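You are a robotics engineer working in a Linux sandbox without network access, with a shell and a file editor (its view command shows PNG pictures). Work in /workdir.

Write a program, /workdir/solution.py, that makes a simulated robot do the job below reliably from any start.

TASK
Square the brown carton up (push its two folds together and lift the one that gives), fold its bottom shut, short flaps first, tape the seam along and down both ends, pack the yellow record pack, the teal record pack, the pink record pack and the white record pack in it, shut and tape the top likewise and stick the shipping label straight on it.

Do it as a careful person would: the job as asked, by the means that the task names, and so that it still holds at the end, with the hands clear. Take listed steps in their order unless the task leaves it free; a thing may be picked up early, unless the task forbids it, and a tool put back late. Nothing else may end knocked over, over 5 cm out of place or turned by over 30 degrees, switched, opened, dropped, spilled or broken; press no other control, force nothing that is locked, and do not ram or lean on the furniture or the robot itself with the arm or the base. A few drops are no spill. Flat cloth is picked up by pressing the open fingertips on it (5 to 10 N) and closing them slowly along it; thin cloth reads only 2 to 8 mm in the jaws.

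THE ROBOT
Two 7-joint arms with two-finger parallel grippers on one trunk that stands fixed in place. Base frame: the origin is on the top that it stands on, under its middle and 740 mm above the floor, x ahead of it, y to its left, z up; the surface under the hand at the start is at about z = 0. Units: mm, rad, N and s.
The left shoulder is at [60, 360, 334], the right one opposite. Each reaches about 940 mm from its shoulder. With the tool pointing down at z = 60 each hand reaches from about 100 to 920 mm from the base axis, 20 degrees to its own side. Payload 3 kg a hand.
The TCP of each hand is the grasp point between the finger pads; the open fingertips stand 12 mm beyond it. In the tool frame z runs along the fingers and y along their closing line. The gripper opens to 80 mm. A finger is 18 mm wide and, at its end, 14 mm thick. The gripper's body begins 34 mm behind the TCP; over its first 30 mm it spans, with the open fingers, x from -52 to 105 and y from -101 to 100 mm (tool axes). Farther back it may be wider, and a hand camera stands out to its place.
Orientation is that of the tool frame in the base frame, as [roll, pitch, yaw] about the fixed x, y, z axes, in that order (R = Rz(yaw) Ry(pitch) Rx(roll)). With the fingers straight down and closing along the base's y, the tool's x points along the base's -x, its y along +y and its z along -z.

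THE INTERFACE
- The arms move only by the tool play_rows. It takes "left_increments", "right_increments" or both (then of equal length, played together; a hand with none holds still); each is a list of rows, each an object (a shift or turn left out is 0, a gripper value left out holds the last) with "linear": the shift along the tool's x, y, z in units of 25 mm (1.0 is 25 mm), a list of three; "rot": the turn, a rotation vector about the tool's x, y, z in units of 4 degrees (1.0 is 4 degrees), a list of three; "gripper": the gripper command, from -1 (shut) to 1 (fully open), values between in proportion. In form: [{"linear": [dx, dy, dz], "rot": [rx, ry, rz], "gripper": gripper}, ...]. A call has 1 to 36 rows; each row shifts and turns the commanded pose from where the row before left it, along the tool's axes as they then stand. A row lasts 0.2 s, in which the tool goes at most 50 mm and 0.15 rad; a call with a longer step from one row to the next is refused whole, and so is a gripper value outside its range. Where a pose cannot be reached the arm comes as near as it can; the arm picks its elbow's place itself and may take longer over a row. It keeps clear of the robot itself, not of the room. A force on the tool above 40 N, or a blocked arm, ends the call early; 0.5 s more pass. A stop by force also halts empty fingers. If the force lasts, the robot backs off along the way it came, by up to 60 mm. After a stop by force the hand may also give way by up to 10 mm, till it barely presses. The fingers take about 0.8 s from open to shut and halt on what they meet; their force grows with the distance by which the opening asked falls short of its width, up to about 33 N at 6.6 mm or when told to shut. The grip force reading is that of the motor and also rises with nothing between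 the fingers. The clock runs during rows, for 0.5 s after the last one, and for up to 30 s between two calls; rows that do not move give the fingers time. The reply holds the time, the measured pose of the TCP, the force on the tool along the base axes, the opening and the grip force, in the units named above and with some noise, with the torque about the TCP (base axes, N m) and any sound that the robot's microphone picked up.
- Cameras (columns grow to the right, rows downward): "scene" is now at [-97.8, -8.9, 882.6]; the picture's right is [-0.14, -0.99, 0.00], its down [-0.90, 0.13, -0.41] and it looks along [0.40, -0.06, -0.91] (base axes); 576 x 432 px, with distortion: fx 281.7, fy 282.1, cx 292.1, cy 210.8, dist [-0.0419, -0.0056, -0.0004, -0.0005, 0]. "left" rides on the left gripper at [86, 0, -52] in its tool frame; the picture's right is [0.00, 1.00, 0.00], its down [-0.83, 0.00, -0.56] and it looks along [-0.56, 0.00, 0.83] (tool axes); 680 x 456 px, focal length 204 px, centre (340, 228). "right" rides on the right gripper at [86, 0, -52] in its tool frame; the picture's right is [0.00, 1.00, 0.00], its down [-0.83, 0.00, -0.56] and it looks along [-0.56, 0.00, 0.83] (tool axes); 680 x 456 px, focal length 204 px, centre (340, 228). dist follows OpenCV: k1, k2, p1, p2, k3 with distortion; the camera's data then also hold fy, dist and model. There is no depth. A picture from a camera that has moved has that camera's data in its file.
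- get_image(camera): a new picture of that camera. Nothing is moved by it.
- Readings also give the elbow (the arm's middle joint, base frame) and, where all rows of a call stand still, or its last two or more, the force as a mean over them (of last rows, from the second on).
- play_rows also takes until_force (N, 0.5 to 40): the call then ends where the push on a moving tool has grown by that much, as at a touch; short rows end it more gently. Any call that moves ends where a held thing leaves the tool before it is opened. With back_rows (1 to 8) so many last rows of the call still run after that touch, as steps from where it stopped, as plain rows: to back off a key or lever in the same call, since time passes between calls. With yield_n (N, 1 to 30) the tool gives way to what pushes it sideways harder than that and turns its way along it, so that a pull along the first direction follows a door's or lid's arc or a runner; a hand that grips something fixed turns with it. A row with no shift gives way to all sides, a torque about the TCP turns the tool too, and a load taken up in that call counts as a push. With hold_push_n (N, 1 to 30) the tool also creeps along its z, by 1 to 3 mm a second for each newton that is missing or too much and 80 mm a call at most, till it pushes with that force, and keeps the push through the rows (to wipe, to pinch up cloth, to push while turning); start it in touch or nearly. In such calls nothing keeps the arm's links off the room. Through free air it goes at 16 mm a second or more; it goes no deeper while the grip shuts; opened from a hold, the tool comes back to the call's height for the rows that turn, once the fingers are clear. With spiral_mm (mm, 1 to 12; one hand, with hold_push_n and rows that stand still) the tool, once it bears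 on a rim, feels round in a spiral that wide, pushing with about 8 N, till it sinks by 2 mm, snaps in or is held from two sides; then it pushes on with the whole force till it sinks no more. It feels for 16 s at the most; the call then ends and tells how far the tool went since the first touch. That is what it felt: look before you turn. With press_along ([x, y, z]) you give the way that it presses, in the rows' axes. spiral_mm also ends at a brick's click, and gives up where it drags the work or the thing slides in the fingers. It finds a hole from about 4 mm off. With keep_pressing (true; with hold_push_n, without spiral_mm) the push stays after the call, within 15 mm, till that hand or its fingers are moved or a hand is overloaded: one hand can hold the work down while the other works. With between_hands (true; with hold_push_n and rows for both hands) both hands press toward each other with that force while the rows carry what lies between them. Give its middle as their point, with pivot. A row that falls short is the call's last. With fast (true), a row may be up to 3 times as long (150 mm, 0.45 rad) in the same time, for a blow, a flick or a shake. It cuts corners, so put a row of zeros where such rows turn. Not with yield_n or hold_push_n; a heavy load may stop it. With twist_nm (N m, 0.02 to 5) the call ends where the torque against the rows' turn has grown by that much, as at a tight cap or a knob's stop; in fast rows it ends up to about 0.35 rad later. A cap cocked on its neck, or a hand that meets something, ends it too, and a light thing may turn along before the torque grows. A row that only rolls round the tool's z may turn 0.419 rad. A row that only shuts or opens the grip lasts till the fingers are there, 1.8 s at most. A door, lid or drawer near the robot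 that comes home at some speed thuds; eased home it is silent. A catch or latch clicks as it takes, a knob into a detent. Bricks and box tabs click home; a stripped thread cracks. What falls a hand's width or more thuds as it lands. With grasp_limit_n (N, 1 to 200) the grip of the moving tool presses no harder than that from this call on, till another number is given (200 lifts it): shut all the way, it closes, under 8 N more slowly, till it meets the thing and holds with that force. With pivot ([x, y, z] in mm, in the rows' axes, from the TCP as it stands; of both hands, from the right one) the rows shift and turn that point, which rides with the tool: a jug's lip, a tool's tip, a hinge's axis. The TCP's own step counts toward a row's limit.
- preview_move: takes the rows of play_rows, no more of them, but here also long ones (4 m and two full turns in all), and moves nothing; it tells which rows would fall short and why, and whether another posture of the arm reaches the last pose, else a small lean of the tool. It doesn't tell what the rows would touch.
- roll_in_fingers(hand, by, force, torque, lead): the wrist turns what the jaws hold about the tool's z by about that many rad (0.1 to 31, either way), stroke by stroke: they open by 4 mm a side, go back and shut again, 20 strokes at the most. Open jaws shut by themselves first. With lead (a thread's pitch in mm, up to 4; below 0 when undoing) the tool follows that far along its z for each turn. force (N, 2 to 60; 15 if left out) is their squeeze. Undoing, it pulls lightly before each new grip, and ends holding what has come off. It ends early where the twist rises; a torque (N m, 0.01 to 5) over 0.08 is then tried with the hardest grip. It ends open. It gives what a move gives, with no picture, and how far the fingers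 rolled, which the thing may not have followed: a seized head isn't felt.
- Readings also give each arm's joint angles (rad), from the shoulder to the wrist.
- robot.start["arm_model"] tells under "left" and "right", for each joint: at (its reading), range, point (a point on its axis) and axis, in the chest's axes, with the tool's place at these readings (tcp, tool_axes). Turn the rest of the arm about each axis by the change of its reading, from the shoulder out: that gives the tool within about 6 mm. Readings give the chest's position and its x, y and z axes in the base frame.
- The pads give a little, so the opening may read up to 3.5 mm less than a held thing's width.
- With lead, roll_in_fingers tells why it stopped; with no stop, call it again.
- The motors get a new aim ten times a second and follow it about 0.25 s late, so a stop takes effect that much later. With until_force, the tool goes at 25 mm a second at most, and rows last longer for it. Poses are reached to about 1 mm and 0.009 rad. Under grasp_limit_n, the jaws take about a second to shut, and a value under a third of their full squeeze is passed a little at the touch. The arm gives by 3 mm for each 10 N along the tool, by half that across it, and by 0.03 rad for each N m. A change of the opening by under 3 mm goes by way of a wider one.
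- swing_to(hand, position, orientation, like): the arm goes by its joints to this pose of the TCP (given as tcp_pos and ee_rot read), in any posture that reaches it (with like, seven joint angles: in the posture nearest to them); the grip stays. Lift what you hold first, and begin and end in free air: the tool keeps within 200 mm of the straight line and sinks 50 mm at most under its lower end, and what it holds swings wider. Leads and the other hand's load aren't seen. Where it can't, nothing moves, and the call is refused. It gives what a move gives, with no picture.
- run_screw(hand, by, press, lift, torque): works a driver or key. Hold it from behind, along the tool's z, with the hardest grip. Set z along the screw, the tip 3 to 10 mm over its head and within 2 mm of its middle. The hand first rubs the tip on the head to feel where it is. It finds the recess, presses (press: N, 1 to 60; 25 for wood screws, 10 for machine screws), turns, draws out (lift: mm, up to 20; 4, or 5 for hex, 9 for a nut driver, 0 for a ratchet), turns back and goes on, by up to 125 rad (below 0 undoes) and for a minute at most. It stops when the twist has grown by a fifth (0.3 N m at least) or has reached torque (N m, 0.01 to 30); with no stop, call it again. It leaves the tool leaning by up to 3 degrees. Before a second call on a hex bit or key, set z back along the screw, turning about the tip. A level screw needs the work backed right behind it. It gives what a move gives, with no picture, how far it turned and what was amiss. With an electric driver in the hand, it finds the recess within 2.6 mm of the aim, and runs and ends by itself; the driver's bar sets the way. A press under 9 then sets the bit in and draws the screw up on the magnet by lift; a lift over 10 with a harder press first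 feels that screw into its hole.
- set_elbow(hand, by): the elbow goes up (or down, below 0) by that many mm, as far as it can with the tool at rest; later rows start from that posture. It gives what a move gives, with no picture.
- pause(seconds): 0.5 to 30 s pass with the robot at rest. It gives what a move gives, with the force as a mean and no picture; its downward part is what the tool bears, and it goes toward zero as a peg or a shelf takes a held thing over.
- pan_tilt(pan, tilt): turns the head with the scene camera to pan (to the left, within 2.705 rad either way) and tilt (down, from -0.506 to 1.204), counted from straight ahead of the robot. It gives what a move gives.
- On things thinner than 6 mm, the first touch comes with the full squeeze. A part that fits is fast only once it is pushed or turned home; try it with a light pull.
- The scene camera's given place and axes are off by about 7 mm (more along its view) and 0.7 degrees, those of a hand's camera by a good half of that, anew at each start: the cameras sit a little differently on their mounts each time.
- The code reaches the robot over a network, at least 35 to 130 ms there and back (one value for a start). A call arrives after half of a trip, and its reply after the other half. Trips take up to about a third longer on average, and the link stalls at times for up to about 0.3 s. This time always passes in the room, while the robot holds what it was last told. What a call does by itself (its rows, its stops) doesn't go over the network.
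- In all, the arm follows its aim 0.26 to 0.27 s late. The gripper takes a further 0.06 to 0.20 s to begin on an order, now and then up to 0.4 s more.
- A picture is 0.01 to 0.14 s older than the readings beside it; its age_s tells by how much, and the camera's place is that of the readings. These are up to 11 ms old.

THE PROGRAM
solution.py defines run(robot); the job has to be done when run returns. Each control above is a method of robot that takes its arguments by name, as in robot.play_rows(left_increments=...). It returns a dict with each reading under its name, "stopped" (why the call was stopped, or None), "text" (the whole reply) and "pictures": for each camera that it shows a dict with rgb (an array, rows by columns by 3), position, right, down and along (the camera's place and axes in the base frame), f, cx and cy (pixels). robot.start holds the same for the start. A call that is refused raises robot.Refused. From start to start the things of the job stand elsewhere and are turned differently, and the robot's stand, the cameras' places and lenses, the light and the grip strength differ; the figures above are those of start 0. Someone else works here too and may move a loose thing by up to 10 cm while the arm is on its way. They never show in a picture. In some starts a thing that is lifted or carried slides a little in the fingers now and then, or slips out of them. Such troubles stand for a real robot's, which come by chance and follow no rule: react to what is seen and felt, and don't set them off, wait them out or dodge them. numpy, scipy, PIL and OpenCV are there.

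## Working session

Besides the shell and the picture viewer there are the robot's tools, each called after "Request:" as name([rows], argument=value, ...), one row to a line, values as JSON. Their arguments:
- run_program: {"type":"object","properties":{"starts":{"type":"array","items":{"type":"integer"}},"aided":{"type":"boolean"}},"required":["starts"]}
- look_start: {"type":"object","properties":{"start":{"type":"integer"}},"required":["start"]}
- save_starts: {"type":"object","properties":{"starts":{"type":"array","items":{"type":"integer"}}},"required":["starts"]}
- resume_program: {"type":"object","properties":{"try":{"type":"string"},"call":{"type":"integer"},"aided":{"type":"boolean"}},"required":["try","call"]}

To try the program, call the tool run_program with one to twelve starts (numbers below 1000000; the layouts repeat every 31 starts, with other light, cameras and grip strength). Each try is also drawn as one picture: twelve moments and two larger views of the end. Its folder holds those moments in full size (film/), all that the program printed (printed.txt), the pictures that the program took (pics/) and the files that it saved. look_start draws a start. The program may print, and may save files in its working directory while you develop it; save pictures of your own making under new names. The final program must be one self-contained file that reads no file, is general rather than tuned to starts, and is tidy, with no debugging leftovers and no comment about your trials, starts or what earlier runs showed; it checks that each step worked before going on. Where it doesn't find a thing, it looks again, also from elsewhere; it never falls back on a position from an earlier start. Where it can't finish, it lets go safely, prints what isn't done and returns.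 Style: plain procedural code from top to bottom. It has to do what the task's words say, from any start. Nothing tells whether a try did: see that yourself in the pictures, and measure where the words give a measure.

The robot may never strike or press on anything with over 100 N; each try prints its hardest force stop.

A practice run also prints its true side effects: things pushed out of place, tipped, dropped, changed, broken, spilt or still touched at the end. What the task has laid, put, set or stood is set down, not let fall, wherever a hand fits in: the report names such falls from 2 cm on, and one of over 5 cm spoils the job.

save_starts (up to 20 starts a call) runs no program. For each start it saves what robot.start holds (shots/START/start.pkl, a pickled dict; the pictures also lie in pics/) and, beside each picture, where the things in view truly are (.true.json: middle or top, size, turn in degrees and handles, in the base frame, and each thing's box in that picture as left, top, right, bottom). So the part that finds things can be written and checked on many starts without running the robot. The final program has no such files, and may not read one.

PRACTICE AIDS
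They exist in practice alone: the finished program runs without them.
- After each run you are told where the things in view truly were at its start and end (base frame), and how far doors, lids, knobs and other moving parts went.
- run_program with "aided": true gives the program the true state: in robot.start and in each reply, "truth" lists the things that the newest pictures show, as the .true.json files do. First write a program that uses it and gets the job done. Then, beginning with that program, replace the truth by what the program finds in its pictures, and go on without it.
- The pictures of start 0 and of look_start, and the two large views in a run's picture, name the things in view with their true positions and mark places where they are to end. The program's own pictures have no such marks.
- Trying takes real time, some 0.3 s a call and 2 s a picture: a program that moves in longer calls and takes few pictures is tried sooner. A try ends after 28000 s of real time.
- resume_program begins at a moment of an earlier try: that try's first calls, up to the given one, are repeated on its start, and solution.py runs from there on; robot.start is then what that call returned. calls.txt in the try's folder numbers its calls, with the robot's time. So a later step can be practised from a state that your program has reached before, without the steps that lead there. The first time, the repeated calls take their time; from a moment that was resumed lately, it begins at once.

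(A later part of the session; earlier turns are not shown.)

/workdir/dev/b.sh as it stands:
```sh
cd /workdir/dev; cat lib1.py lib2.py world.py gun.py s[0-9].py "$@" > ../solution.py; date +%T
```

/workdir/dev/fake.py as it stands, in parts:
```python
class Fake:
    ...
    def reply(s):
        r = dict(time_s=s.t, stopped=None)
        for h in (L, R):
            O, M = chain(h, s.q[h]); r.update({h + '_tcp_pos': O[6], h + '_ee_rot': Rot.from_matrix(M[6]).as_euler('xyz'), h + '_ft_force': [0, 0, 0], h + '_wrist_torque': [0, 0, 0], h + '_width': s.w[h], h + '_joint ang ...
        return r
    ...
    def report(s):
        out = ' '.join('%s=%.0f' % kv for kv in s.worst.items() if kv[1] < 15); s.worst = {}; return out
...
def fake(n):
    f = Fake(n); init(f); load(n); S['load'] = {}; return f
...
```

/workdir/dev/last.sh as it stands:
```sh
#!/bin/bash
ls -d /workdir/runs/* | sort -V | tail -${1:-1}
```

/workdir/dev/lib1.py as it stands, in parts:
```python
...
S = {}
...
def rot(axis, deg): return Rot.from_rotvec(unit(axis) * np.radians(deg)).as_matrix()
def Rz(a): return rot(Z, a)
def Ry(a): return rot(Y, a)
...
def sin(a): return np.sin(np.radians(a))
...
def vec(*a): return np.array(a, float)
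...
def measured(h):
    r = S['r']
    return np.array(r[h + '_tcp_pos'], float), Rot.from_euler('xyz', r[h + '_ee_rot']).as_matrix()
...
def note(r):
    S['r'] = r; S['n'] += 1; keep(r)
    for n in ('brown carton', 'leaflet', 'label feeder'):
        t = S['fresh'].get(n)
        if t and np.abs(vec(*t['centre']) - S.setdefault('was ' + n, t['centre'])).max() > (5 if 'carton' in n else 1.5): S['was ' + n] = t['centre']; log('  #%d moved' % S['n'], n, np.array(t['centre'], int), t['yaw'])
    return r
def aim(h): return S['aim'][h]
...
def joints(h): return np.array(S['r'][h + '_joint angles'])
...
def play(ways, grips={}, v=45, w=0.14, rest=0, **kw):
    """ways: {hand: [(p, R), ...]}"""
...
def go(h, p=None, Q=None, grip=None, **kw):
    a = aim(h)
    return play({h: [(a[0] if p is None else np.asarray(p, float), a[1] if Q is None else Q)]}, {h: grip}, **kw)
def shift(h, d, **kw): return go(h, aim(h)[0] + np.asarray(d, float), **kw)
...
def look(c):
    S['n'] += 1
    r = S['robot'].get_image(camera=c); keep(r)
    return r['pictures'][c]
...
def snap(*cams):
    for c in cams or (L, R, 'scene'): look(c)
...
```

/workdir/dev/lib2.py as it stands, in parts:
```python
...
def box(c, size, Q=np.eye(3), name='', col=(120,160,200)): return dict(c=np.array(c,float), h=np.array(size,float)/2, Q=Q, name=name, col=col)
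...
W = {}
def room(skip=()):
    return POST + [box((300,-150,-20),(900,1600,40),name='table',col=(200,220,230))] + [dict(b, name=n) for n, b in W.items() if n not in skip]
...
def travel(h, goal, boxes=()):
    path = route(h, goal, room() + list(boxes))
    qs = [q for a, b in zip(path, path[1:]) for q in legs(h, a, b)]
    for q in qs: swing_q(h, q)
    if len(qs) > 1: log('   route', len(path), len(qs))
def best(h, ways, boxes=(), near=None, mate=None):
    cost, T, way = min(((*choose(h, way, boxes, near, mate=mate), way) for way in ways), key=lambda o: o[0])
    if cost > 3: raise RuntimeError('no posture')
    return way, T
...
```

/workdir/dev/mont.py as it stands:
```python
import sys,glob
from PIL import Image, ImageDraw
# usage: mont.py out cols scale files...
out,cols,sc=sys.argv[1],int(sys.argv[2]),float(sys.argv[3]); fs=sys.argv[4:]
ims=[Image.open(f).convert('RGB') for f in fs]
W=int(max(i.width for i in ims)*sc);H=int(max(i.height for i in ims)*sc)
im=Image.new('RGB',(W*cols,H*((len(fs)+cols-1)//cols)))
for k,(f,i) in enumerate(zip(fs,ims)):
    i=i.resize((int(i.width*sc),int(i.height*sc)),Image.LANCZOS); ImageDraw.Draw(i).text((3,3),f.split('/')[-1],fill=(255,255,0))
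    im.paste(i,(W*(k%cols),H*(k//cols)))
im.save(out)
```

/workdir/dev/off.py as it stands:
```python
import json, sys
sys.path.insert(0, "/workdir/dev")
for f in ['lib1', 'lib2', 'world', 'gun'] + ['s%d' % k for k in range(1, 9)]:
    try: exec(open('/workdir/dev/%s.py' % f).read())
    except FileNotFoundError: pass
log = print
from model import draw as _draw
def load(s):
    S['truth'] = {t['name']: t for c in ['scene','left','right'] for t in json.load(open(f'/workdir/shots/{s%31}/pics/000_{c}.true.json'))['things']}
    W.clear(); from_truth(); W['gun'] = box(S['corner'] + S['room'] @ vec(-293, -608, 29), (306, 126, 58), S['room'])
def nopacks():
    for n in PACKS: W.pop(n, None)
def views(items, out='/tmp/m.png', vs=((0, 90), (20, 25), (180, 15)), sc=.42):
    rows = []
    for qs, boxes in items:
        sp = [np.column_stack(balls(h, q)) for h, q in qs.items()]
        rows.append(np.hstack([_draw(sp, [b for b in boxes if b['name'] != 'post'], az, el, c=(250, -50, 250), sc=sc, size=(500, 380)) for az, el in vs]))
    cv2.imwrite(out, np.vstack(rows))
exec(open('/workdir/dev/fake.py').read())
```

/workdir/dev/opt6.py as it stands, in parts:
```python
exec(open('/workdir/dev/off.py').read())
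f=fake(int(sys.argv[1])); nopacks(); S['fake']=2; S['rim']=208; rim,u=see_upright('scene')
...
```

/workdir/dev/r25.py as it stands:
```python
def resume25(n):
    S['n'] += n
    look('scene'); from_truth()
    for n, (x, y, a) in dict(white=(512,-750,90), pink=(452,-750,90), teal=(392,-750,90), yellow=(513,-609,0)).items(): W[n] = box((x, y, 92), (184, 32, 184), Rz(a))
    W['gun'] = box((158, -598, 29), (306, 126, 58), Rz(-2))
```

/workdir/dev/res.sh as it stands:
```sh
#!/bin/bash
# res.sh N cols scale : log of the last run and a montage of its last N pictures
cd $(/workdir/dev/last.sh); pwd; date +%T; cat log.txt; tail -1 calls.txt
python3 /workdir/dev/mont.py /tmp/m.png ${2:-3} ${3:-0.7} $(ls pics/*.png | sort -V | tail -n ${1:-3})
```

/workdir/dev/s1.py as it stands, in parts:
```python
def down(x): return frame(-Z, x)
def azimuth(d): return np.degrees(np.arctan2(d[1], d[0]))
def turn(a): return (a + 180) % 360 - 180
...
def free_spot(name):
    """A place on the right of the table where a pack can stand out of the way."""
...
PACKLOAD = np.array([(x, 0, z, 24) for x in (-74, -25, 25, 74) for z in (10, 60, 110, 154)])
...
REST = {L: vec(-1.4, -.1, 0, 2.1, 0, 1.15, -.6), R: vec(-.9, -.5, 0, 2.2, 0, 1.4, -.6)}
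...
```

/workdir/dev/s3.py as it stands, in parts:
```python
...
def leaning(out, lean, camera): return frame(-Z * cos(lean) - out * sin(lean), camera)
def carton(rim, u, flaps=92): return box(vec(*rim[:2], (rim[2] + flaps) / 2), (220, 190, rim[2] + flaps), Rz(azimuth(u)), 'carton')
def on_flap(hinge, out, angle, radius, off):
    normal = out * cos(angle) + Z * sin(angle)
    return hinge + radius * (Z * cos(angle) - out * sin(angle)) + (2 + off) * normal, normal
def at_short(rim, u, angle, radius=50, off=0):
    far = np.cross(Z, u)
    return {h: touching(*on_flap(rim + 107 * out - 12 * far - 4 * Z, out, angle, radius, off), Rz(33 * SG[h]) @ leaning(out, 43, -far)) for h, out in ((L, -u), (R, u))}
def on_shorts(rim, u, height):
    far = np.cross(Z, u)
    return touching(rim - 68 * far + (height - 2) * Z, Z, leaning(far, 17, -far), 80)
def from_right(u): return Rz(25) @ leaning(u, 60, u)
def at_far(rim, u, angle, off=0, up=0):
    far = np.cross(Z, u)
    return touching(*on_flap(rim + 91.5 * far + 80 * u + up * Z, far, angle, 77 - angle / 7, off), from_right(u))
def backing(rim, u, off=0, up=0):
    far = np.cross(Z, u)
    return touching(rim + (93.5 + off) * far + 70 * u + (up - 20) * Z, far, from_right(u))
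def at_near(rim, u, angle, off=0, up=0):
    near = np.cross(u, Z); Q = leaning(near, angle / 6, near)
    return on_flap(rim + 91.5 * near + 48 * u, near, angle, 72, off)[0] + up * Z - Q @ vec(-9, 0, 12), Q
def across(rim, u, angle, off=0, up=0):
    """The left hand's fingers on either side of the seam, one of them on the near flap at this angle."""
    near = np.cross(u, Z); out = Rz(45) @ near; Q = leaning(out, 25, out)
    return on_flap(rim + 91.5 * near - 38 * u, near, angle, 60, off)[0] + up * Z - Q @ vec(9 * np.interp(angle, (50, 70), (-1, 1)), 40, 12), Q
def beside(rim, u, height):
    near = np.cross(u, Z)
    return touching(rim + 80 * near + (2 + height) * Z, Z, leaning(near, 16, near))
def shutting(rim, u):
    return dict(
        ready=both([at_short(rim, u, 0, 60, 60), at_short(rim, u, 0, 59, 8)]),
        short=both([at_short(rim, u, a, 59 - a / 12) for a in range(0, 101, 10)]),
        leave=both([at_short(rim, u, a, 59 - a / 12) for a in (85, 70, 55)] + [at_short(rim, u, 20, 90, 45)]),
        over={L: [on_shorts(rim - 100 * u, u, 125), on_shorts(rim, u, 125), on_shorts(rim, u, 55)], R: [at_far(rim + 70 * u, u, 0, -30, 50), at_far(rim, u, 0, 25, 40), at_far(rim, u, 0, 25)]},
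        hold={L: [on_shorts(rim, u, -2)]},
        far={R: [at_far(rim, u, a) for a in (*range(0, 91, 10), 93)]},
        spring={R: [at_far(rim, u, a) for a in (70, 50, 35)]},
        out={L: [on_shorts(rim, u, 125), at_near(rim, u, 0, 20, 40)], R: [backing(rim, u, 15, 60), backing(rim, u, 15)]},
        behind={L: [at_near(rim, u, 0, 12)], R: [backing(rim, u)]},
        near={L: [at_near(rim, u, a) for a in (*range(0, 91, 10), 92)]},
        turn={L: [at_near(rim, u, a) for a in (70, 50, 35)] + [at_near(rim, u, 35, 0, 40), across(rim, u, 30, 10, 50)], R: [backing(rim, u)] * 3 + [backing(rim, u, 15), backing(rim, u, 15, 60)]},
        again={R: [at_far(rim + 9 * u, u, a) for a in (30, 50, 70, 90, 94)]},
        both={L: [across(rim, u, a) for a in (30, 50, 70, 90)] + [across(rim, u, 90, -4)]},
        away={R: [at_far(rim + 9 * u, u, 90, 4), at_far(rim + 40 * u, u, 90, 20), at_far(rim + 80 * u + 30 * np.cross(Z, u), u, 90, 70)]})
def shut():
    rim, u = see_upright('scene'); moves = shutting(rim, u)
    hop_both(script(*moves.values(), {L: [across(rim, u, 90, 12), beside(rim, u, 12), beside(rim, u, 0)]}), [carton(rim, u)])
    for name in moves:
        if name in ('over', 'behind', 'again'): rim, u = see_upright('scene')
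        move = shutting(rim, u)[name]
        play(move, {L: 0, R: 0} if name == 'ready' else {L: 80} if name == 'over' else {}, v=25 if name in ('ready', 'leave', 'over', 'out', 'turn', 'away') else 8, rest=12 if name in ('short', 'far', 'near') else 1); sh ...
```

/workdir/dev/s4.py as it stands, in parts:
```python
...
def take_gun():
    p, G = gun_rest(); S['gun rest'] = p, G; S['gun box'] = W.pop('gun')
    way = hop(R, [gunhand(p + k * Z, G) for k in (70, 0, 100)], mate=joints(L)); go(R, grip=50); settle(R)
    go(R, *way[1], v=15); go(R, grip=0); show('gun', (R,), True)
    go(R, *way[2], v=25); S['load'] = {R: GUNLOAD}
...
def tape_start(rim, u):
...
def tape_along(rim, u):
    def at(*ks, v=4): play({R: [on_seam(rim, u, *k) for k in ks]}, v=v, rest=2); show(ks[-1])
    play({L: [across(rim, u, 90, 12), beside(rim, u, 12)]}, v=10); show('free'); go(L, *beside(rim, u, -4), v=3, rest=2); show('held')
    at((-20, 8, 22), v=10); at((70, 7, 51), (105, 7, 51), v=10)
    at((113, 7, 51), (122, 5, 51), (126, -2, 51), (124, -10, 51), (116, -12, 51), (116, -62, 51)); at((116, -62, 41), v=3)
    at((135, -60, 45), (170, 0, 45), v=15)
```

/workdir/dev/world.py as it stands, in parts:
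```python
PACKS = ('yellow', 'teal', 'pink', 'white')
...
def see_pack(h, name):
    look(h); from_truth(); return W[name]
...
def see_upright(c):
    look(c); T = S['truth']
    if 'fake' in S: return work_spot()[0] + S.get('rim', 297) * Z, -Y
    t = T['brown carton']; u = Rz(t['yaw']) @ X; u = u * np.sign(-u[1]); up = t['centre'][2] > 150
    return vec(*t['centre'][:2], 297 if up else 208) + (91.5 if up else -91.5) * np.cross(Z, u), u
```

Request:
resume_program(try="048_start25", call=207, aided=true)

```text
start 25: the program ran to its end; ended at 464 s after 23 calls; force stops 0; side effects: none; picture: runs/049_start25/film.png
truly, at the start (base frame, mm): yellow record pack middle [139.0, 155.0, 92.0], turned -88.0 degrees; brown carton inside top [117.0, -90.0, 94.0], turned -90.0 degrees; teal record pack middle [219.0, 159.0, 92.0], turned -91.0 degrees; pink record pack middle [299.0, 155.0, 92.0], turned -90.0 degrees; white record pack middle [379.0, 159.0, 92.0], turned -92.0 degrees; shipping label middle [324.0, -470.0, 75.0], turned -90.0 degrees; leaflet middle [540.0, -180.0, 133.0], turned -90.0 degrees; brown carton back top flap middle [363.0, -270.0, 12.0], turned to 0.0 degrees (shut 90.0, open 0.0); brown carton front top flap middle [363.0, -90.0, 2.0], turned to 0.0 degrees (shut 90.0, open 0.0); brown carton left top flap middle [359.0, -75.0, 9.0], turned to 0.0 degrees (shut 90.0, open 0.0); label feeder middle [350.0, -470.0, 38.0], turned -90.0 degrees; brown carton back wall middle [214.0, -270.0, 12.0], turned to 178.0 degrees (shut 90.0, open 0.0)
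truly, at the end (base frame, mm): brown carton middle [402.0, 52.0, 105.0], turned -90.0 degrees; yellow record pack middle [513.0, -609.0, 92.0], turned 180.0 degrees; teal record pack middle [391.0, -750.0, 92.0], turned 90.0 degrees; pink record pack middle [452.0, -748.0, 92.0], turned 90.0 degrees; white record pack middle [512.0, -751.0, 92.0], turned -90.0 degrees; shipping label middle [324.0, -470.0, 75.0], turned -90.0 degrees; brown carton back top flap middle [176.0, 51.0, 225.0], turned to -68.8 degrees (shut 90.0, open 0.0); brown carton front top flap middle [445.0, 52.0, 225.0], turned to -68.9 degrees (shut 90.0, open 0.0); brown carton left top flap middle [310.0, 158.0, 250.0], turned to 0.0 degrees (shut 90.0, open 0.0); brown carton right top flap middle [310.0, -56.0, 250.0], turned to -0.0 degrees (shut 90.0, open 0.0); brown carton back wall middle [218.0, 51.0, 105.0], turned to 90.5 degrees (shut 90.0, open 0.0); brown carton left wall middle [310.0, 158.0, 105.0], turned to 89.5 degrees (shut 90.0, open 0.0); brown carton right wall middle [310.0, -56.0, 105.0], turned to 89.5 degrees (shut 90.0, open 0.0); leaflet middle [543.0, -179.0, 133.0], turned -91.0 degrees; brown carton left bottom flap middle [311.0, 112.0, 5.0], turned to 89.7 degrees (shut 90.0, open 0.0); brown carton right bottom flap middle [310.0, -10.0, 5.0], turned to 89.7 degrees (shut 90.0, open 0.0)
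truly, parts that move: brown carton back top flap turns from 90 (shut) to 0 (open) degrees: 0 at the start, -127.7 to 0.4 on the way, -68.8 at the end; brown carton front top flap turns from 90 (shut) to 0 (open) degrees: 0 at the start, -127.9 to 1.8 on the way, -68.9 at the end; brown carton left top flap turns from 90 (shut) to 0 (open) degrees: 0 at the start, 0 to 0 on the way, 0 at the end; brown carton back wall turns from 90 (shut) to 0 (open) degrees: 178 at the start, 90.5 to 178 on the way, 90.5 at the end; brown carton left bottom flap turns from 90 (shut) to 0 (open) degrees: 89.8 at the start, 89.7 to 89.8 on the way, 89.7 at the end; brown carton back bottom flap turns from 90 (shut) to 0 (open) degrees: 90.1 at the start, 90 to 90.1 on the way, 90 at the end; brown carton front bottom flap turns from 90 (shut) to 0 (open) degrees: 90.1 at the start, 90 to 90.1 on the way, 90 at the end; brown carton right bottom flap turns from 90 (shut) to 0 (open) degrees: 89.8 at the start, 89.7 to 89.8 on the way, 89.7 at the end
```

```bash
cd /workdir/dev; ./res.sh 4 2 0.9
```

```text
/workdir/runs/049_start25
15:35:59
   pair cost 0.20 (0.11 0.08) gap 44 [ 0.1 -1.   0.8  2.6  0.6  1.3  0.5] [-0.4  1.2  1.9  1.9 -1.   1.7 -1.5]
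   route 3 2
   route 5 4
#217 in t=444 bw=90 fB=90 lB=90 lw=90 rB=90 rw=90
    l [238 70 294] e[0.7 -0.1 0.5] F[1. -1. 0.3] w0 r [382 69 295] e[0.6 -0.6 0.9] F[0.2 0. 0.5] w0
#218 6 t=448 bT=-29 fT=-27
    l [191 72 288] e[0.9 1.5 1.5] F[4.2 -0.6 1.9] w0 r [427 71 288] e[-1.9 0.6 1.7] F[-4.4 -0.7 1.4] w0
#219 9 t=451 bT=-59 fT=-58
    l [163 70 262] e[0.6 -0.4 2. ] F[3.8 -0.7 2.5] w0 r [456 71 262] e[-0.5 1. 2.2] F[-4. -0.8 2. ] w0
#220 11 t=453 bT=-78 fT=-78
    l [154 70 238] e[0. -0.2 2.9] F[-0.1 -0.2 3.6] w0 r [466 70 238] e[0.8 0.5 3.1] F[-1. -0.7 3.2] w0
#221 13 t=455 bT=-97 fT=-98
    l [154 69 215] e[-0.9 -0.9 2.5] F[-2.6 0.9 4.2] w0 r [466 70 215] e[2. 0.4 2.2] F[3.5 -0.8 4. ] w0
#222 14 t=456 bT=-107 fT=-107
    l [157 69 206] e[-0.8 -1.1 2.3] F[-4.3 -0.7 3.1] w0 r [463 70 206] e[1.8 -0.1 2.6] F[3.7 -0.7 3.5] w0
#223 15 t=458 bT=-118 fT=-118
    l [161 69 196] e[-0.7 -0.9 1.1] F[-3.9 -0.7 2.6] w0 r [459 70 197] e[1.8 -0. 2.2] F[4.2 0.5 2.9] w0
#224 16 t=459 bT=-128 fT=-128
    l [166 69 188] e[-1.1 -1.4 1.5] F[-3.6 0.7 1.9] w0 r [454 70 189] e[1.5 -0.4 2.2] F[4.6 1.1 2.3] w0
#227 up t=463 bT=-69 fT=-69
    l [154 72 323] e[0. 2. -1.3] F[0.8 0.3 -0.5] w0 r [466 69 327] e[0.6 -1. 2. ] F[-0.5 -0.1 0.8] w0
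230 463.5 s get_image
```

View /tmp/m.png

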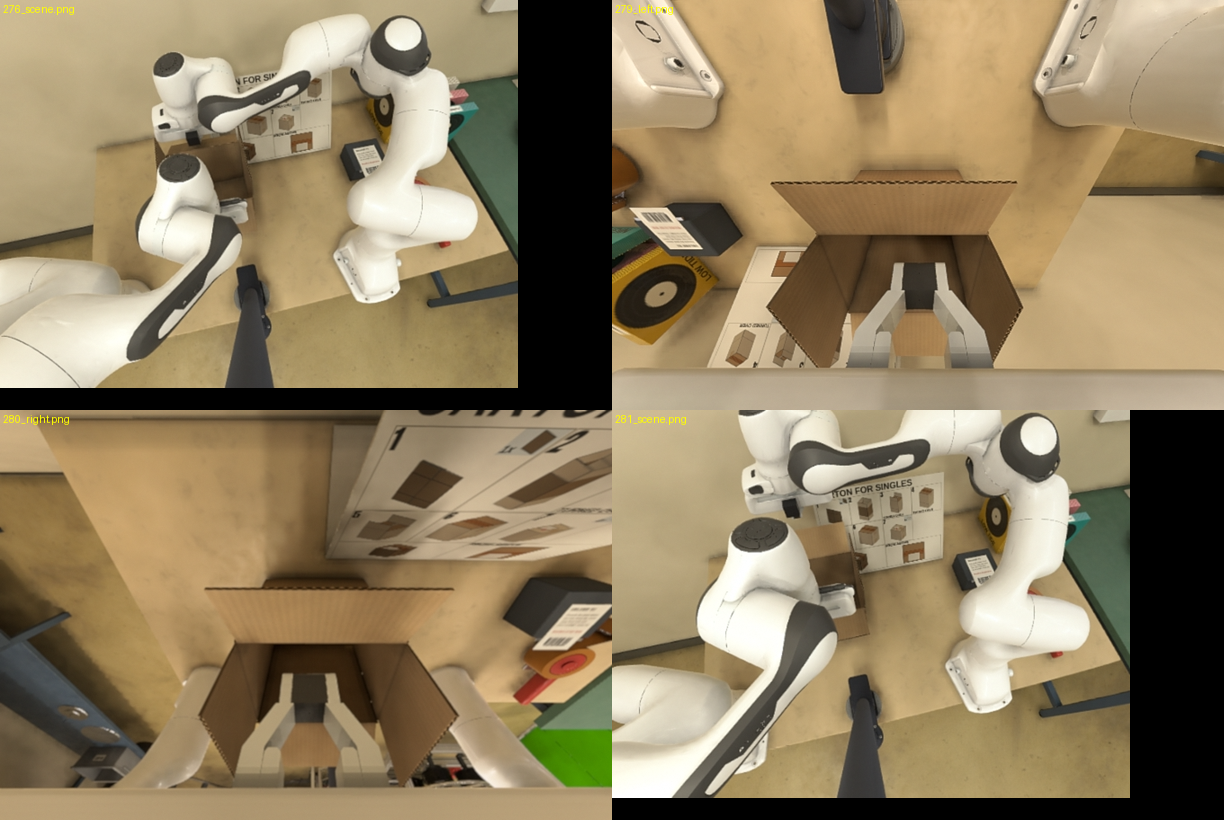

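```bash
cd /workdir/dev
cat > s6.py <<'EOF'
def holding(foot, P):
    """Hand pose for a pack whose bottom is centred on foot; the camera is on the side of P's x."""
    return foot + P @ vec(-6, 0, 177), P @ Ry(-5) @ down(X)
def in_slot(rim, u, side, slot, lean, up=0, inward=0):
    far = np.cross(Z, u)
    return holding(vec(*rim[:2], 8 + 16 * abs(sin(lean)) + up) + (slot - inward * np.sign(lean)) * far - 4 * side * u, rot(u, lean) @ Rz(azimuth(side * u)))
def stowing(b, rim, u, slot, lean):
    ways = []
    for side in (1, -1):
        for flip in (0, 180):
            P = Rz(flip) @ b['Q']; foot = vec(*b['c'][:2], 0); end = [in_slot(rim, u, side, slot, lean, *k) for k in ((315, 12), (25, 12), (8, 0))]
            for spin in (turn(azimuth(side * u) - azimuth(P[:, 0])) % 360 - k for k in (0, 360)):
                if -100 < spin < 280:
                    ways.append([holding(foot + k * Z, P) for k in (100, 0, 215)] + [holding(vec(430, -450, 240), Rz(spin / 3) @ P), holding(vec(380, -200, 315), Rz(spin * 2 / 3) @ P)] + end)
    return ways
def stow(name, slot, lean):
    rim, u = see_upright('scene'); opened = box(vec(*rim[:2], 150), (220, 350, 300), Rz(azimuth(u)))
    ways = stowing(W[name], rim, u, slot, lean); way, T = best(R, ways, mate=joints(L)); k = [w is way for w in ways].index(True)
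    travel(R, T[0], [opened])
    b = see_pack(R, name); b['Q'] = b['Q'] @ Rz(0 if b['Q'][:, 0] @ ways[0][0][1][:, 0] > 0 else 180)
    way = stowing(b, rim, u, slot, lean)[k]
    go(R, way[1][0] + 40 * Z, way[1][1], grip=46, rest=1); go(R, *way[1], v=20); go(R, grip=0); show('grip ' + name, (R,))
    del W[name]; S['truth'].pop(name + ' record pack', 0); S['load'] = {R: PACKLOAD}
    play({R: way[2:6]}); show('over', (R,), True)
    play({R: way[6:]}, v=18); show('in', (R,))
    shift(R, -14 * Z, v=1.5, until_force=4); show('down', (R,))
    go(R, grip=39, rest=2); show('open', (R,)); S['load'] = {}
    shift(R, -45 * aim(R)[1][:, 2], v=8); shift(R, 110 * Z); look(R)
def pack():
    rim, u = see_upright('scene'); travel(L, REST[L], [box(vec(*rim[:2], 150), (220, 350, 300), Rz(azimuth(u)))])
    for name, slot in zip(PACKS, ((71, 8), (36, 6.5), (-71, -8), (-17.5, 0))):
        stow(name, *slot)
        for n in PACKS[:PACKS.index(name) + 1]: log(S['truth'].pop(n + ' record pack', None))
EOF
cat > t4.py <<'EOF'
exec(open('/workdir/dev/off.py').read())
f=fake(int(sys.argv[1])); S['fake']=2; f.q=dict(REST); note(f.reply()); S['aim']={h:measured(h) for h in (L,R)}
for n in sorted(PACKS, key=lambda n: -W[n]['c'][0]): W[n]=free_spot(n); S['truth'].pop(n+' record pack')
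def show(*a,**k):
    r=f.report()
    if r: print(a[0], r)
S['rim']=208; rim,u=see_upright('scene')
pack()
EOF
export OMP_NUM_THREADS=1; python3 t4.py 25
```

```text
   choose right cost 0.08 hand 26 yellow lim 0.63 env 85 own 242 in 83 -0.7 -0.1 -0.3 2.3 0.0 1.0 0.6 -> 0.3 0.1 0.7 2.3 -0.4 0.7 -0.3
   choose right cost 0.09 hand 26 yellow lim 0.50 env 69 own 223 in 72 -0.3 -0.2 -0.6 2.5 -0.3 0.8 -2.3 -> 0.0 0.2 0.9 2.3 -0.5 0.8 -0.2
   choose right cost 1.46 hand 26 teal lim -0.00 env 16 own 217 in 166 -0.7 -0.1 -0.3 2.3 0.0 1.0 0.6 -> -0.7 -0.5 1.6 2.4 0.8 0.7 2.0
   choose right cost 0.12 hand 26 yellow lim 0.31 env 154 own 170 in -15 0.6 -1.2 -1.3 2.4 -1.2 1.5 -1.7 -> 2.6 -0.5 -1.6 2.4 -0.9 0.7 -3.1
None
   choose right cost 0.11 hand 26 teal lim 0.65 env 93 own 220 in 93 0.4 0.0 -1.3 2.2 0.1 1.0 0.6 -> 1.3 0.1 -0.3 2.4 -0.2 0.7 -0.4
   choose right cost 0.09 hand 26 teal lim 0.62 env 67 own 228 in 81 0.0 -0.1 -0.8 2.3 -0.2 0.8 -2.3 -> 0.4 0.1 0.7 2.4 -0.3 0.7 -0.3
   choose right cost 698.22 hand 26 teal lim -0.18 env -77 own 185 in 286 -2.0 0.0 1.1 2.2 0.1 1.0 0.7 -> -0.7 -1.9 1.4 2.4 1.7 1.8 1.7
   choose right cost 0.12 hand 26 teal lim 0.24 env 129 own 180 in 32 0.8 -1.0 -1.4 2.2 -1.1 1.3 -1.7 -> 2.4 -0.2 -1.5 2.5 -0.4 0.5 -3.4
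   route 3 3
None
None
   choose right cost 0.09 hand 26 pink lim 0.65 env 87 own 248 in 82 -0.4 0.1 -0.5 2.1 0.1 1.0 0.7 -> 0.7 0.0 0.4 2.4 0.1 0.9 -0.5
   choose right cost 0.09 hand 26 pink lim 0.62 env 67 own 235 in 78 -0.2 0.0 -0.5 2.2 -0.1 0.9 -2.3 -> 0.2 0.1 0.9 2.4 0.0 0.9 -0.5
   choose right cost 4.11 hand 26 pink lim 0.00 env -13 own 210 in 172 -0.8 0.1 0.0 2.1 0.1 1.0 0.7 -> -0.5 -0.8 1.5 2.5 1.1 1.2 1.9
   choose right cost 0.12 hand 26 pink lim 0.33 env 131 own 175 in -21 1.0 -0.9 -1.5 2.1 -1.1 1.3 -1.6 -> 2.5 -0.5 -1.5 2.5 -0.5 0.7 -3.3
   route 3 4
None
None
None
   choose right cost 0.09 hand 25 wall lim 0.64 env 70 own 248 in 83 -0.3 0.3 -0.5 1.9 0.2 1.1 0.7 -> 0.8 0.0 0.3 2.4 -0.1 0.8 -0.4
   choose right cost 0.09 hand 26 wall lim 0.62 env 64 own 233 in 79 -0.1 0.2 -0.6 2.0 0.0 0.9 -2.3 -> 0.3 0.1 0.8 2.4 -0.1 0.8 -0.4
   choose right cost 3.86 hand 26 wall lim 0.02 env -13 own 212 in 174 -0.8 0.2 0.0 1.9 0.1 1.1 0.8 -> -0.5 -0.8 1.5 2.5 1.1 1.0 1.9
   choose right cost 0.13 hand 26 wall lim 0.39 env 135 own 169 in -14 1.2 -0.9 -1.6 1.9 -1.1 1.3 -1.6 -> 2.5 -0.4 -1.5 2.5 -0.6 0.7 -3.2
   route 4 3
grip white limr=10
None
None
None
None
```

```bash
cd /workdir/dev; sed -i 's/for side in (1, -1):/for side in (1,):/' s6.py; cat > e1.py <<'EOF'
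def main(robot):
    resume25(227); play({h: [(aim(h)[0] + 60 * Z, aim(h)[1])] for h in (L, R)})
    pack(); snap('scene')
EOF
./b.sh r25.py e1.py
```

```text
15:39:00
```

Request:
resume_program(try="049_start25", call=227, aided=true)

```text
start 25: the program ran to its end; ended at 591 s after 65 calls; force stops 0; side effects: none; picture: runs/050_start25/film.png
truly, at the start (base frame, mm): yellow record pack middle [139.0, 155.0, 92.0], turned -88.0 degrees; brown carton inside top [117.0, -90.0, 94.0], turned -90.0 degrees; teal record pack middle [219.0, 159.0, 92.0], turned -91.0 degrees; pink record pack middle [299.0, 155.0, 92.0], turned -90.0 degrees; white record pack middle [379.0, 159.0, 92.0], turned -92.0 degrees; shipping label middle [324.0, -470.0, 75.0], turned -90.0 degrees; leaflet middle [540.0, -180.0, 133.0], turned -90.0 degrees; brown carton back top flap middle [363.0, -270.0, 12.0], turned to 0.0 degrees (shut 90.0, open 0.0); brown carton front top flap middle [363.0, -90.0, 2.0], turned to 0.0 degrees (shut 90.0, open 0.0); brown carton left top flap middle [359.0, -75.0, 9.0], turned to 0.0 degrees (shut 90.0, open 0.0); label feeder middle [350.0, -470.0, 38.0], turned -90.0 degrees; brown carton back wall middle [214.0, -270.0, 12.0], turned to 178.0 degrees (shut 90.0, open 0.0)
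truly, at the end (base frame, mm): brown carton middle [403.0, 52.0, 105.0], turned -90.0 degrees; yellow record pack middle [384.0, 57.0, 99.0], turned -90.0 degrees; teal record pack middle [350.0, 57.0, 99.0], turned 90.0 degrees; pink record pack middle [241.0, 58.0, 99.0], turned -90.0 degrees; white record pack middle [295.0, 57.0, 99.0], turned -90.0 degrees; shipping label middle [324.0, -470.0, 75.0], turned -90.0 degrees; brown carton left top flap middle [311.0, 158.0, 250.0], turned to 0.0 degrees (shut 90.0, open 0.0); brown carton right top flap middle [311.0, -56.0, 250.0], turned to -0.0 degrees (shut 90.0, open 0.0); brown carton back top flap middle [177.0, 51.0, 225.0], turned to -68.5 degrees (shut 90.0, open 0.0); brown carton front top flap middle [446.0, 52.0, 225.0], turned to -68.7 degrees (shut 90.0, open 0.0); brown carton back wall middle [220.0, 51.0, 105.0], turned to 90.5 degrees (shut 90.0, open 0.0); brown carton left wall middle [311.0, 158.0, 105.0], turned to 89.5 degrees (shut 90.0, open 0.0); brown carton right wall middle [311.0, -56.0, 105.0], turned to 89.5 degrees (shut 90.0, open 0.0); brown carton left bottom flap middle [312.0, 112.0, 5.0], turned to 89.7 degrees (shut 90.0, open 0.0); brown carton back bottom flap middle [265.0, 51.0, 2.0], turned to 90.0 degrees (shut 90.0, open 0.0); brown carton right bottom flap middle [311.0, -10.0, 5.0], turned to 89.7 degrees (shut 90.0, open 0.0)
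truly, parts that move: brown carton back top flap turns from 90 (shut) to 0 (open) degrees: 0 at the start, -127.7 to 0.4 on the way, -68.5 at the end; brown carton front top flap turns from 90 (shut) to 0 (open) degrees: 0 at the start, -127.9 to 1.2 on the way, -68.7 at the end; brown carton left top flap turns from 90 (shut) to 0 (open) degrees: 0 at the start, 0 to 0 on the way, 0 at the end; brown carton back wall turns from 90 (shut) to 0 (open) degrees: 178 at the start, 90.5 to 178 on the way, 90.5 at the end; brown carton left wall turns from 90 (shut) to 0 (open) degrees: 89.5 at the start, 89.5 to 89.5 on the way, 89.5 at the end; brown carton right wall turns from 90 (shut) to 0 (open) degrees: 89.5 at the start, 89.5 to 89.5 on the way, 89.5 at the end; brown carton right top flap turns from 90 (shut) to 0 (open) degrees: -0 at the start, -0 to -0 on the way, -0 at the end; brown carton left bottom flap turns from 90 (shut) to 0 (open) degrees: 89.7 at the start, 89.7 to 89.7 on the way, 89.7 at the end
```

```bash
cd /workdir/dev; ./res.sh 12 4 0.65
```

```text
/workdir/runs/050_start25
15:42:51
   route 3 3
   choose right cost 2.57 hand 22 wall lim -0.03 env 16 own 209 in 195 1.1 0.7 -1.7 2.3 0.9 1.1 2.0 -> 2.3 0.5 -1.4 2.3 0.5 0.8 -0.9
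   choose right cost 0.16 hand 22 wall lim 0.33 env 92 own 215 in 88 0.9 -0.5 -1.4 2.3 -0.5 0.9 -3.3 -> 0.5 0.1 0.5 2.3 -0.3 0.7 -0.3
   choose right cost 0.04 hand 26 yellow lim 0.69 env 85 own 246 in 92 0.1 0.0 -0.6 2.2 -0.0 1.0 -0.5 -> 0.7 0.1 0.3 2.3 -0.3 0.7 -0.3
   route 4 3
#241 grip yellow t=489 
    r [518 -609 177] e[-0.6 -0.3 0.1] F[-0.4 0.2 0.5] w31
#242 over t=494 bT=-69 bw=90 fT=-69 lw=90 rw=90
    r [343 64 499] e[-1.5 2. -1.2] F[0.5 -0.1 -5.5] w31 q 0.68 -0.17 0.33 1.83 -0.10 1.47 -0.55
#243 in t=498 fB=90 lB=90 rB=90
    r [356 62 195] e[-1.2 -0.1 1.4] F[0.4 -0.8 -4.8] w31
#244 down t=501 
    r [357 62 185] e[0.1 0.1 0.1] F[0.1 0.3 -6.1] w31
#245 open t=502 
    r [357 62 185] e[0.1 0.1 0.1] F[0.1 0. -0.6] w38
{'name': 'yellow record pack', 'centre': [384.0, 57.0, 99.0], 'size': [184.0, 32.0, 184.0], 'yaw': -90.0, 'tilt': 0, 'foot_top_z': [7.0, 191.0]}
   choose right cost 0.11 hand 26 teal lim 0.66 env 94 own 221 in 95 0.5 0.0 -1.4 2.2 0.1 1.0 0.6 -> 1.3 0.1 -0.3 2.4 -0.2 0.7 -0.4
   choose right cost 0.09 hand 26 teal lim 0.62 env 69 own 228 in 82 -0.0 -0.1 -0.8 2.3 -0.2 0.8 -2.3 -> 0.4 0.1 0.7 2.4 -0.3 0.7 -0.3
   route 3 2
#255 grip teal t=515 
    r [391 -743 178] e[0.4 0.7 0.5] F[0.3 -0.5 0.3] w32
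#256 over t=520 
    r [315 61 500] e[-1.6 -0.7 -0.6] F[-0.1 0.5 -5.7] w32 q 0.38 -0.25 0.61 1.86 0.00 1.49 -0.59
#257 in t=525 
    r [329 63 193] e[0.8 1.3 -0.9] F[0.3 -0.8 -5.6] w32
#258 down t=527 
    r [330 62 186] e[1. 0.1 0. ] F[-0.8 -0.4 -5.2] w32
#259 open t=528 
    r [330 62 186] e[1. 0.1 0.1] F[0.2 0.1 -0.4] w38
{'name': 'yellow record pack', 'centre': [384.0, 57.0, 99.0], 'size': [184.0, 32.0, 184.0], 'yaw': -90.0, 'tilt': 0, 'foot_top_z': [7.0, 191.0]}
{'name': 'teal record pack', 'centre': [351.0, 57.0, 99.0], 'size': [184.0, 32.0, 184.0], 'yaw': 90.0, 'tilt': 0, 'foot_top_z': [7.0, 191.0]}
   choose right cost 0.09 hand 25 yellow lim 0.66 env 90 own 248 in 84 -0.3 0.1 -0.5 2.1 0.1 1.0 0.7 -> 0.8 0.0 0.3 2.4 0.1 0.9 -0.5
   choose right cost 0.09 hand 25 yellow lim 0.62 env 76 own 232 in 80 -0.1 0.0 -0.6 2.2 -0.1 0.9 -2.3 -> 0.4 0.1 0.7 2.4 0.1 0.9 -0.5
   route 3 2
#269 grip pink t=541 
    r [450 -753 178] e[-2.4 0.6 0.6] F[0.6 0.4 0.4] w32
#270 over t=548 
    r [276 62 503] e[-2.1 0.3 2.5] F[0.2 -0.5 -5.8] w32 q 0.72 -0.18 0.30 1.80 0.13 1.66 -0.56
#271 in t=552 
    r [267 62 195] e[1.1 0.2 1.5] F[0.8 -0.2 -4.5] w32
#272 down t=554 
    r [267 62 185] e[0.6 0.5 -0. ] F[-0.4 0.2 -5.5] w32
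#273 open t=556 
    r [267 63 186] e[0.6 0.7 0.2] F[-0.1 -0. -0.9] w40
{'name': 'yellow record pack', 'centre': [384.0, 57.0, 99.0], 'size': [184.0, 32.0, 184.0], 'yaw': -90.0, 'tilt': 0, 'foot_top_z': [7.0, 191.0]}
{'name': 'teal record pack', 'centre': [350.0, 57.0, 99.0], 'size': [184.0, 32.0, 184.0], 'yaw': 90.0, 'tilt': 0, 'foot_top_z': [7.0, 191.0]}
{'name': 'pink record pack', 'centre': [241.0, 58.0, 99.0], 'size': [184.0, 32.0, 184.0], 'yaw': -90.0, 'tilt': 0, 'foot_top_z': [7.0, 191.0]}
   choose right cost 0.09 hand 18 wall lim 0.62 env 64 own 233 in 79 -0.2 0.2 -0.6 2.0 0.0 0.9 -2.3 -> 0.3 0.1 0.8 2.4 -0.1 0.8 -0.4
   choose right cost 0.09 hand 18 wall lim 0.65 env 72 own 247 in 82 -0.5 0.2 -0.2 1.9 0.1 1.1 0.8 -> 0.5 0.1 0.6 2.4 -0.1 0.8 -0.4
   route 4 3
#284 grip white t=573 
    r [512 -746 176] e[-0.5 -0.9 -0.9] F[0.4 -0.1 0.2] w32
#285 over t=579 
    r [294 62 500] e[0.1 0. 0.3] F[-0.1 0.4 -4.4] w32 q 0.29 -0.26 0.69 1.83 0.11 1.58 -0.62
#286 in t=583 
    r [294 62 193] e[-0.5 -0.1 -0.3] F[0.1 -0.6 -5.4] w32
#287 down t=586 
    r [295 61 184] e[0.8 -0.6 -0.1] F[-0.1 0.3 -4.3] w32
#288 open t=587 
    r [295 61 184] e[0.9 -0.6 -0.1] F[0. -0. -0.4] w39
{'name': 'yellow record pack', 'centre': [384.0, 57.0, 99.0], 'size': [184.0, 32.0, 184.0], 'yaw': -90.0, 'tilt': 0, 'foot_top_z': [7.0, 191.0]}
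{'name': 'teal record pack', 'centre': [350.0, 57.0, 99.0], 'size': [184.0, 32.0, 184.0], 'yaw': 90.0, 'tilt': 0, 'foot_top_z': [7.0, 191.0]}
{'name': 'pink record pack', 'centre': [241.0, 58.0, 99.0], 'size': [184.0, 32.0, 184.0], 'yaw': -90.0, 'tilt': 0, 'foot_top_z': [7.0, 191.0]}
{'name': 'white record pack', 'centre': [295.0, 57.0, 99.0], 'size': [184.0, 32.0, 184.0], 'yaw': -90.0, 'tilt': 0, 'foot_top_z': [7.0, 191.0]}
292 590.7 s get_image
```

View /tmp/m.png

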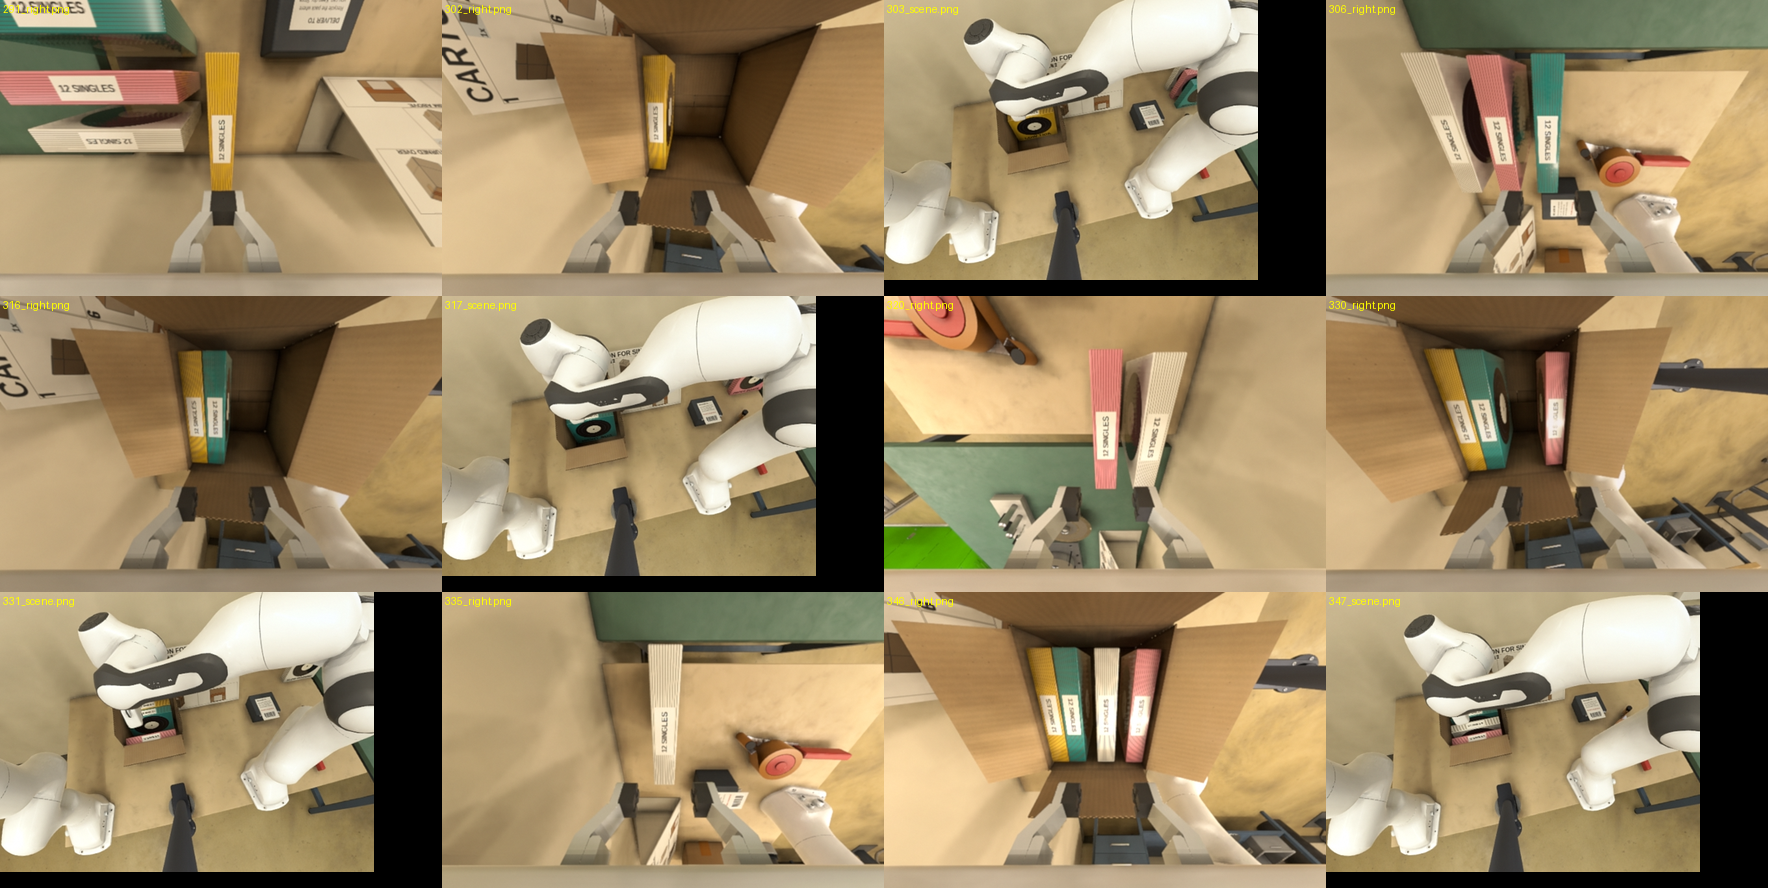

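```bash
cd /workdir/dev
python3 - <<'EOF'
s=open('s3.py').read()
s=s.replace('''def from_right(u): return Rz(25) @ leaning(u, 60, u)''','''def from_right(u, angle=0): return Rz(25 + min(angle, 0) * .6) @ leaning(u, 60 - min(angle, 0) / 8, u)''')
s=s.replace('''angle, 77 - angle / 7, off), from_right(u))''','''angle, 77 - abs(angle) / 7, off), from_right(u, angle))''')
s=s.replace('''    near = np.cross(u, Z); Q = leaning(near, angle / 6, near)
    return on_flap(rim + 91.5 * near + 48 * u, near, angle, 72, off)[0] + up * Z - Q @ vec(-9, 0, 12), Q''','''    near = np.cross(u, Z); Q = leaning(near, max(angle, 0) / 6, near); hinge = rim + 91.5 * near + (-20 if packed(rim) else 48) * u
    point = on_flap(hinge, near, angle, 72, off)[0] if angle >= 0 else on_flap(hinge, near, angle, 92, 0)[0] - 20 * Z + off * near
    return point + up * Z - Q @ vec(-9, 0, 12), Q''')
a=s.index("def shutting"); b=s.index("def shut()")
s=s[:a]+'''def packed(rim): return rim[2] < 250
def shutting(rim, u):
    first, last = (-70, 94) if packed(rim) else (0, 100)
    return dict(
        ready=both([at_short(rim, u, 0, 60, 60), at_short(rim, u, 0, 59, 8)]),
        short=both([at_short(rim, u, a, 59 - a / 12) for a in np.linspace(0, last, 11)]),
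        leave=both([at_short(rim, u, a, 59 - a / 12) for a in (85, 70, 55)] + [at_short(rim, u, 20, 90, 45)]),
        over={L: [on_shorts(rim - 100 * u, u, 125), on_shorts(rim, u, 125), on_shorts(rim, u, 55)],
              R: [at_far(rim + 70 * u, u, 0, -30, 50), at_far(rim + 60 * u, u, first, 25), at_far(rim, u, first, 25)]},
        hold={L: [on_shorts(rim, u, -2)]},
        far={R: [at_far(rim, u, a) for a in (*range(first, 91, 10), 93)]},
        spring={R: [at_far(rim, u, a) for a in (70, 50, 30)]},
        out={L: [on_shorts(rim, u, 125), at_near(rim, u, first, 15, 40 - first)], R: [backing(rim, u, 15, 60), backing(rim, u, 15)]},
        behind={L: [at_near(rim, u, first, 12)], R: [backing(rim, u)]},
        near={L: [at_near(rim, u, a) for a in (*range(first, 91, 10), 90)]},
        turn={L: [at_near(rim, u, a) for a in (70, 50, 30)] + [at_near(rim, u, 30, 0, 40), across(rim, u, 25, 10, 50)], R: [backing(rim, u)] * 3 + [backing(rim, u, 15), backing(rim, u, 15, 60)]},
        again={R: [at_far(rim + 9 * u, u, a) for a in (25, 50, 70, 90, 94)]},
        both={L: [across(rim, u, a) for a in (25, 50, 70, 90)] + [across(rim, u, 90, -4)]},
        away={R: [at_far(rim + 9 * u, u, 90, 4), at_far(rim + 40 * u, u, 90, 20), at_far(rim + 80 * u + 30 * np.cross(Z, u), u, 90, 70)]})
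'''+s[b:]
s=s.replace('''def carton(rim, u, flaps=92): return box(vec(*rim[:2], (rim[2] + flaps) / 2), (220, 190, rim[2] + flaps), Rz(azimuth(u)), 'carton')''','''def carton(rim, u, flaps=92, wide=190): return box(vec(*rim[:2], (rim[2] + flaps) / 2), (220, wide, rim[2] + flaps), Rz(azimuth(u)), 'carton')''')
s=s.replace("beside(rim, u, 0)]}), [carton(rim, u)])","beside(rim, u, 0)]}), [carton(rim, u)] + packed(rim) * [carton(rim, u, 38, 356)])")
open('s3.py','w').write(s)
EOF
cat > t2.py <<'EOF'
exec(open('/workdir/dev/off.py').read())
f=fake(int(sys.argv[1])); nopacks(); S['fake']=2; f.q=dict(REST); note(f.reply()); S['aim']={h:measured(h) for h in (L,R)}
def show(*a,**k):
    r=f.report()
    if r: print(a[0], r)
S['rim']=int(sys.argv[2]); rim,u=see_upright('scene')
try:
    shut(); take_gun(); tape_start(rim,u); q1=dict(f.q); tape_along(rim,u); q2=dict(f.q)
    views([(q,room()+[carton(rim,u,0)]) for q in (q1,q2)])
except RuntimeError as e:
    print(e); views([(f.q,room()+[carton(rim,u,0)])])
EOF
export OMP_NUM_THREADS=1; python3 t2.py 7 208 >/tmp/a & python3 t2.py 25 208; wait; cat /tmp/a
```

```text
Traceback (most recent call last):
  File "/workdir/dev/t2.py", line 8, in <module>
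    shut(); take_gun(); tape_start(rim,u); q1=dict(f.q); tape_along(rim,u); q2=dict(f.q)
    ~~~~^^
  File "<string>", line 54, in shut
TypeError: can't multiply sequence by non-int of type 'numpy.bool'
Traceback (most recent call last):
  File "/workdir/dev/t2.py", line 8, in <module>
    shut(); take_gun(); tape_start(rim,u); q1=dict(f.q); tape_along(rim,u); q2=dict(f.q)
    ~~~~^^
  File "<string>", line 54, in shut
TypeError: can't multiply sequence by non-int of type 'numpy.bool'
```

```bash
cd /workdir/dev; sed -i 's/def packed(rim): return rim\[2\] < 250/def packed(rim): return bool(rim[2] < 250)/' s3.py; export OMP_NUM_THREADS=1; python3 t2.py 7 208 >/tmp/a & python3 t2.py 25 208; wait; cat /tmp/a
```

```text
   pair cost 0.31 (0.16 0.04) gap 22 [ 0.5 -0.7 -0.4  2.9  0.4  1.3 -0.6] [ 0.3 -0.5  0.1  2.8  0.8  1.2 -0.7]
   route 2 2
behind liml=9
near liml=10
   choose right cost 0.37 hand 50 table lim 0.07 env 129 own 70 in -67 0.0 -0.8 -1.8 2.7 2.7 -0.4 -1.4 -> -0.1 -0.7 -1.7 2.7 2.8 -0.5 -1.4
   route 2 2
gun limr=14
   stroke 0.09467438171809558 66.12797490160295 [-1.2  1.   2.   2.  -0.3  1.9 -2.1]
   route 4 5
lead limr=7
held liml=14
(-20, 8, 22) liml=14
(105, 7, 51) liml=14
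(116, -62, 51) liml=14
(116, -62, 41) liml=14
(170, 0, 45) liml=14
   pair cost 0.48 (0.26 0.11) gap 22 [ 0.6 -0.9 -0.6  3.   0.3  1.2 -0.4] [-0.  -0.7  0.4  2.9  1.   1.4 -0.7]
ready liml=8
short liml=9
leave liml=11
over liml=14 r:leaflet=9
hold r:leaflet=9
far r:leaflet=14
behind liml=8
near liml=8
turn liml=12
   choose right cost 0.70 hand 50 table lim 0.03 env 139 own 44 in -60 0.1 1.4 -1.6 3.0 1.7 2.0 0.2 -> 0.1 1.5 -1.7 3.0 1.5 2.0 0.2
   route 4 3
gun limr=3
   stroke 1.2617067213631263 48.998161594568785 [-1.4  0.8  2.1  2.1 -0.1  1.8 -2.3]
   route 6 8
lead limr=3 r:wall=8
(-88, 9, 0) load:L=15
free liml=12
held liml=11
(-20, 8, 22) liml=11
(105, 7, 51) liml=11
(116, -62, 51) liml=11
(116, -62, 41) liml=11
(170, 0, 45) liml=11
```

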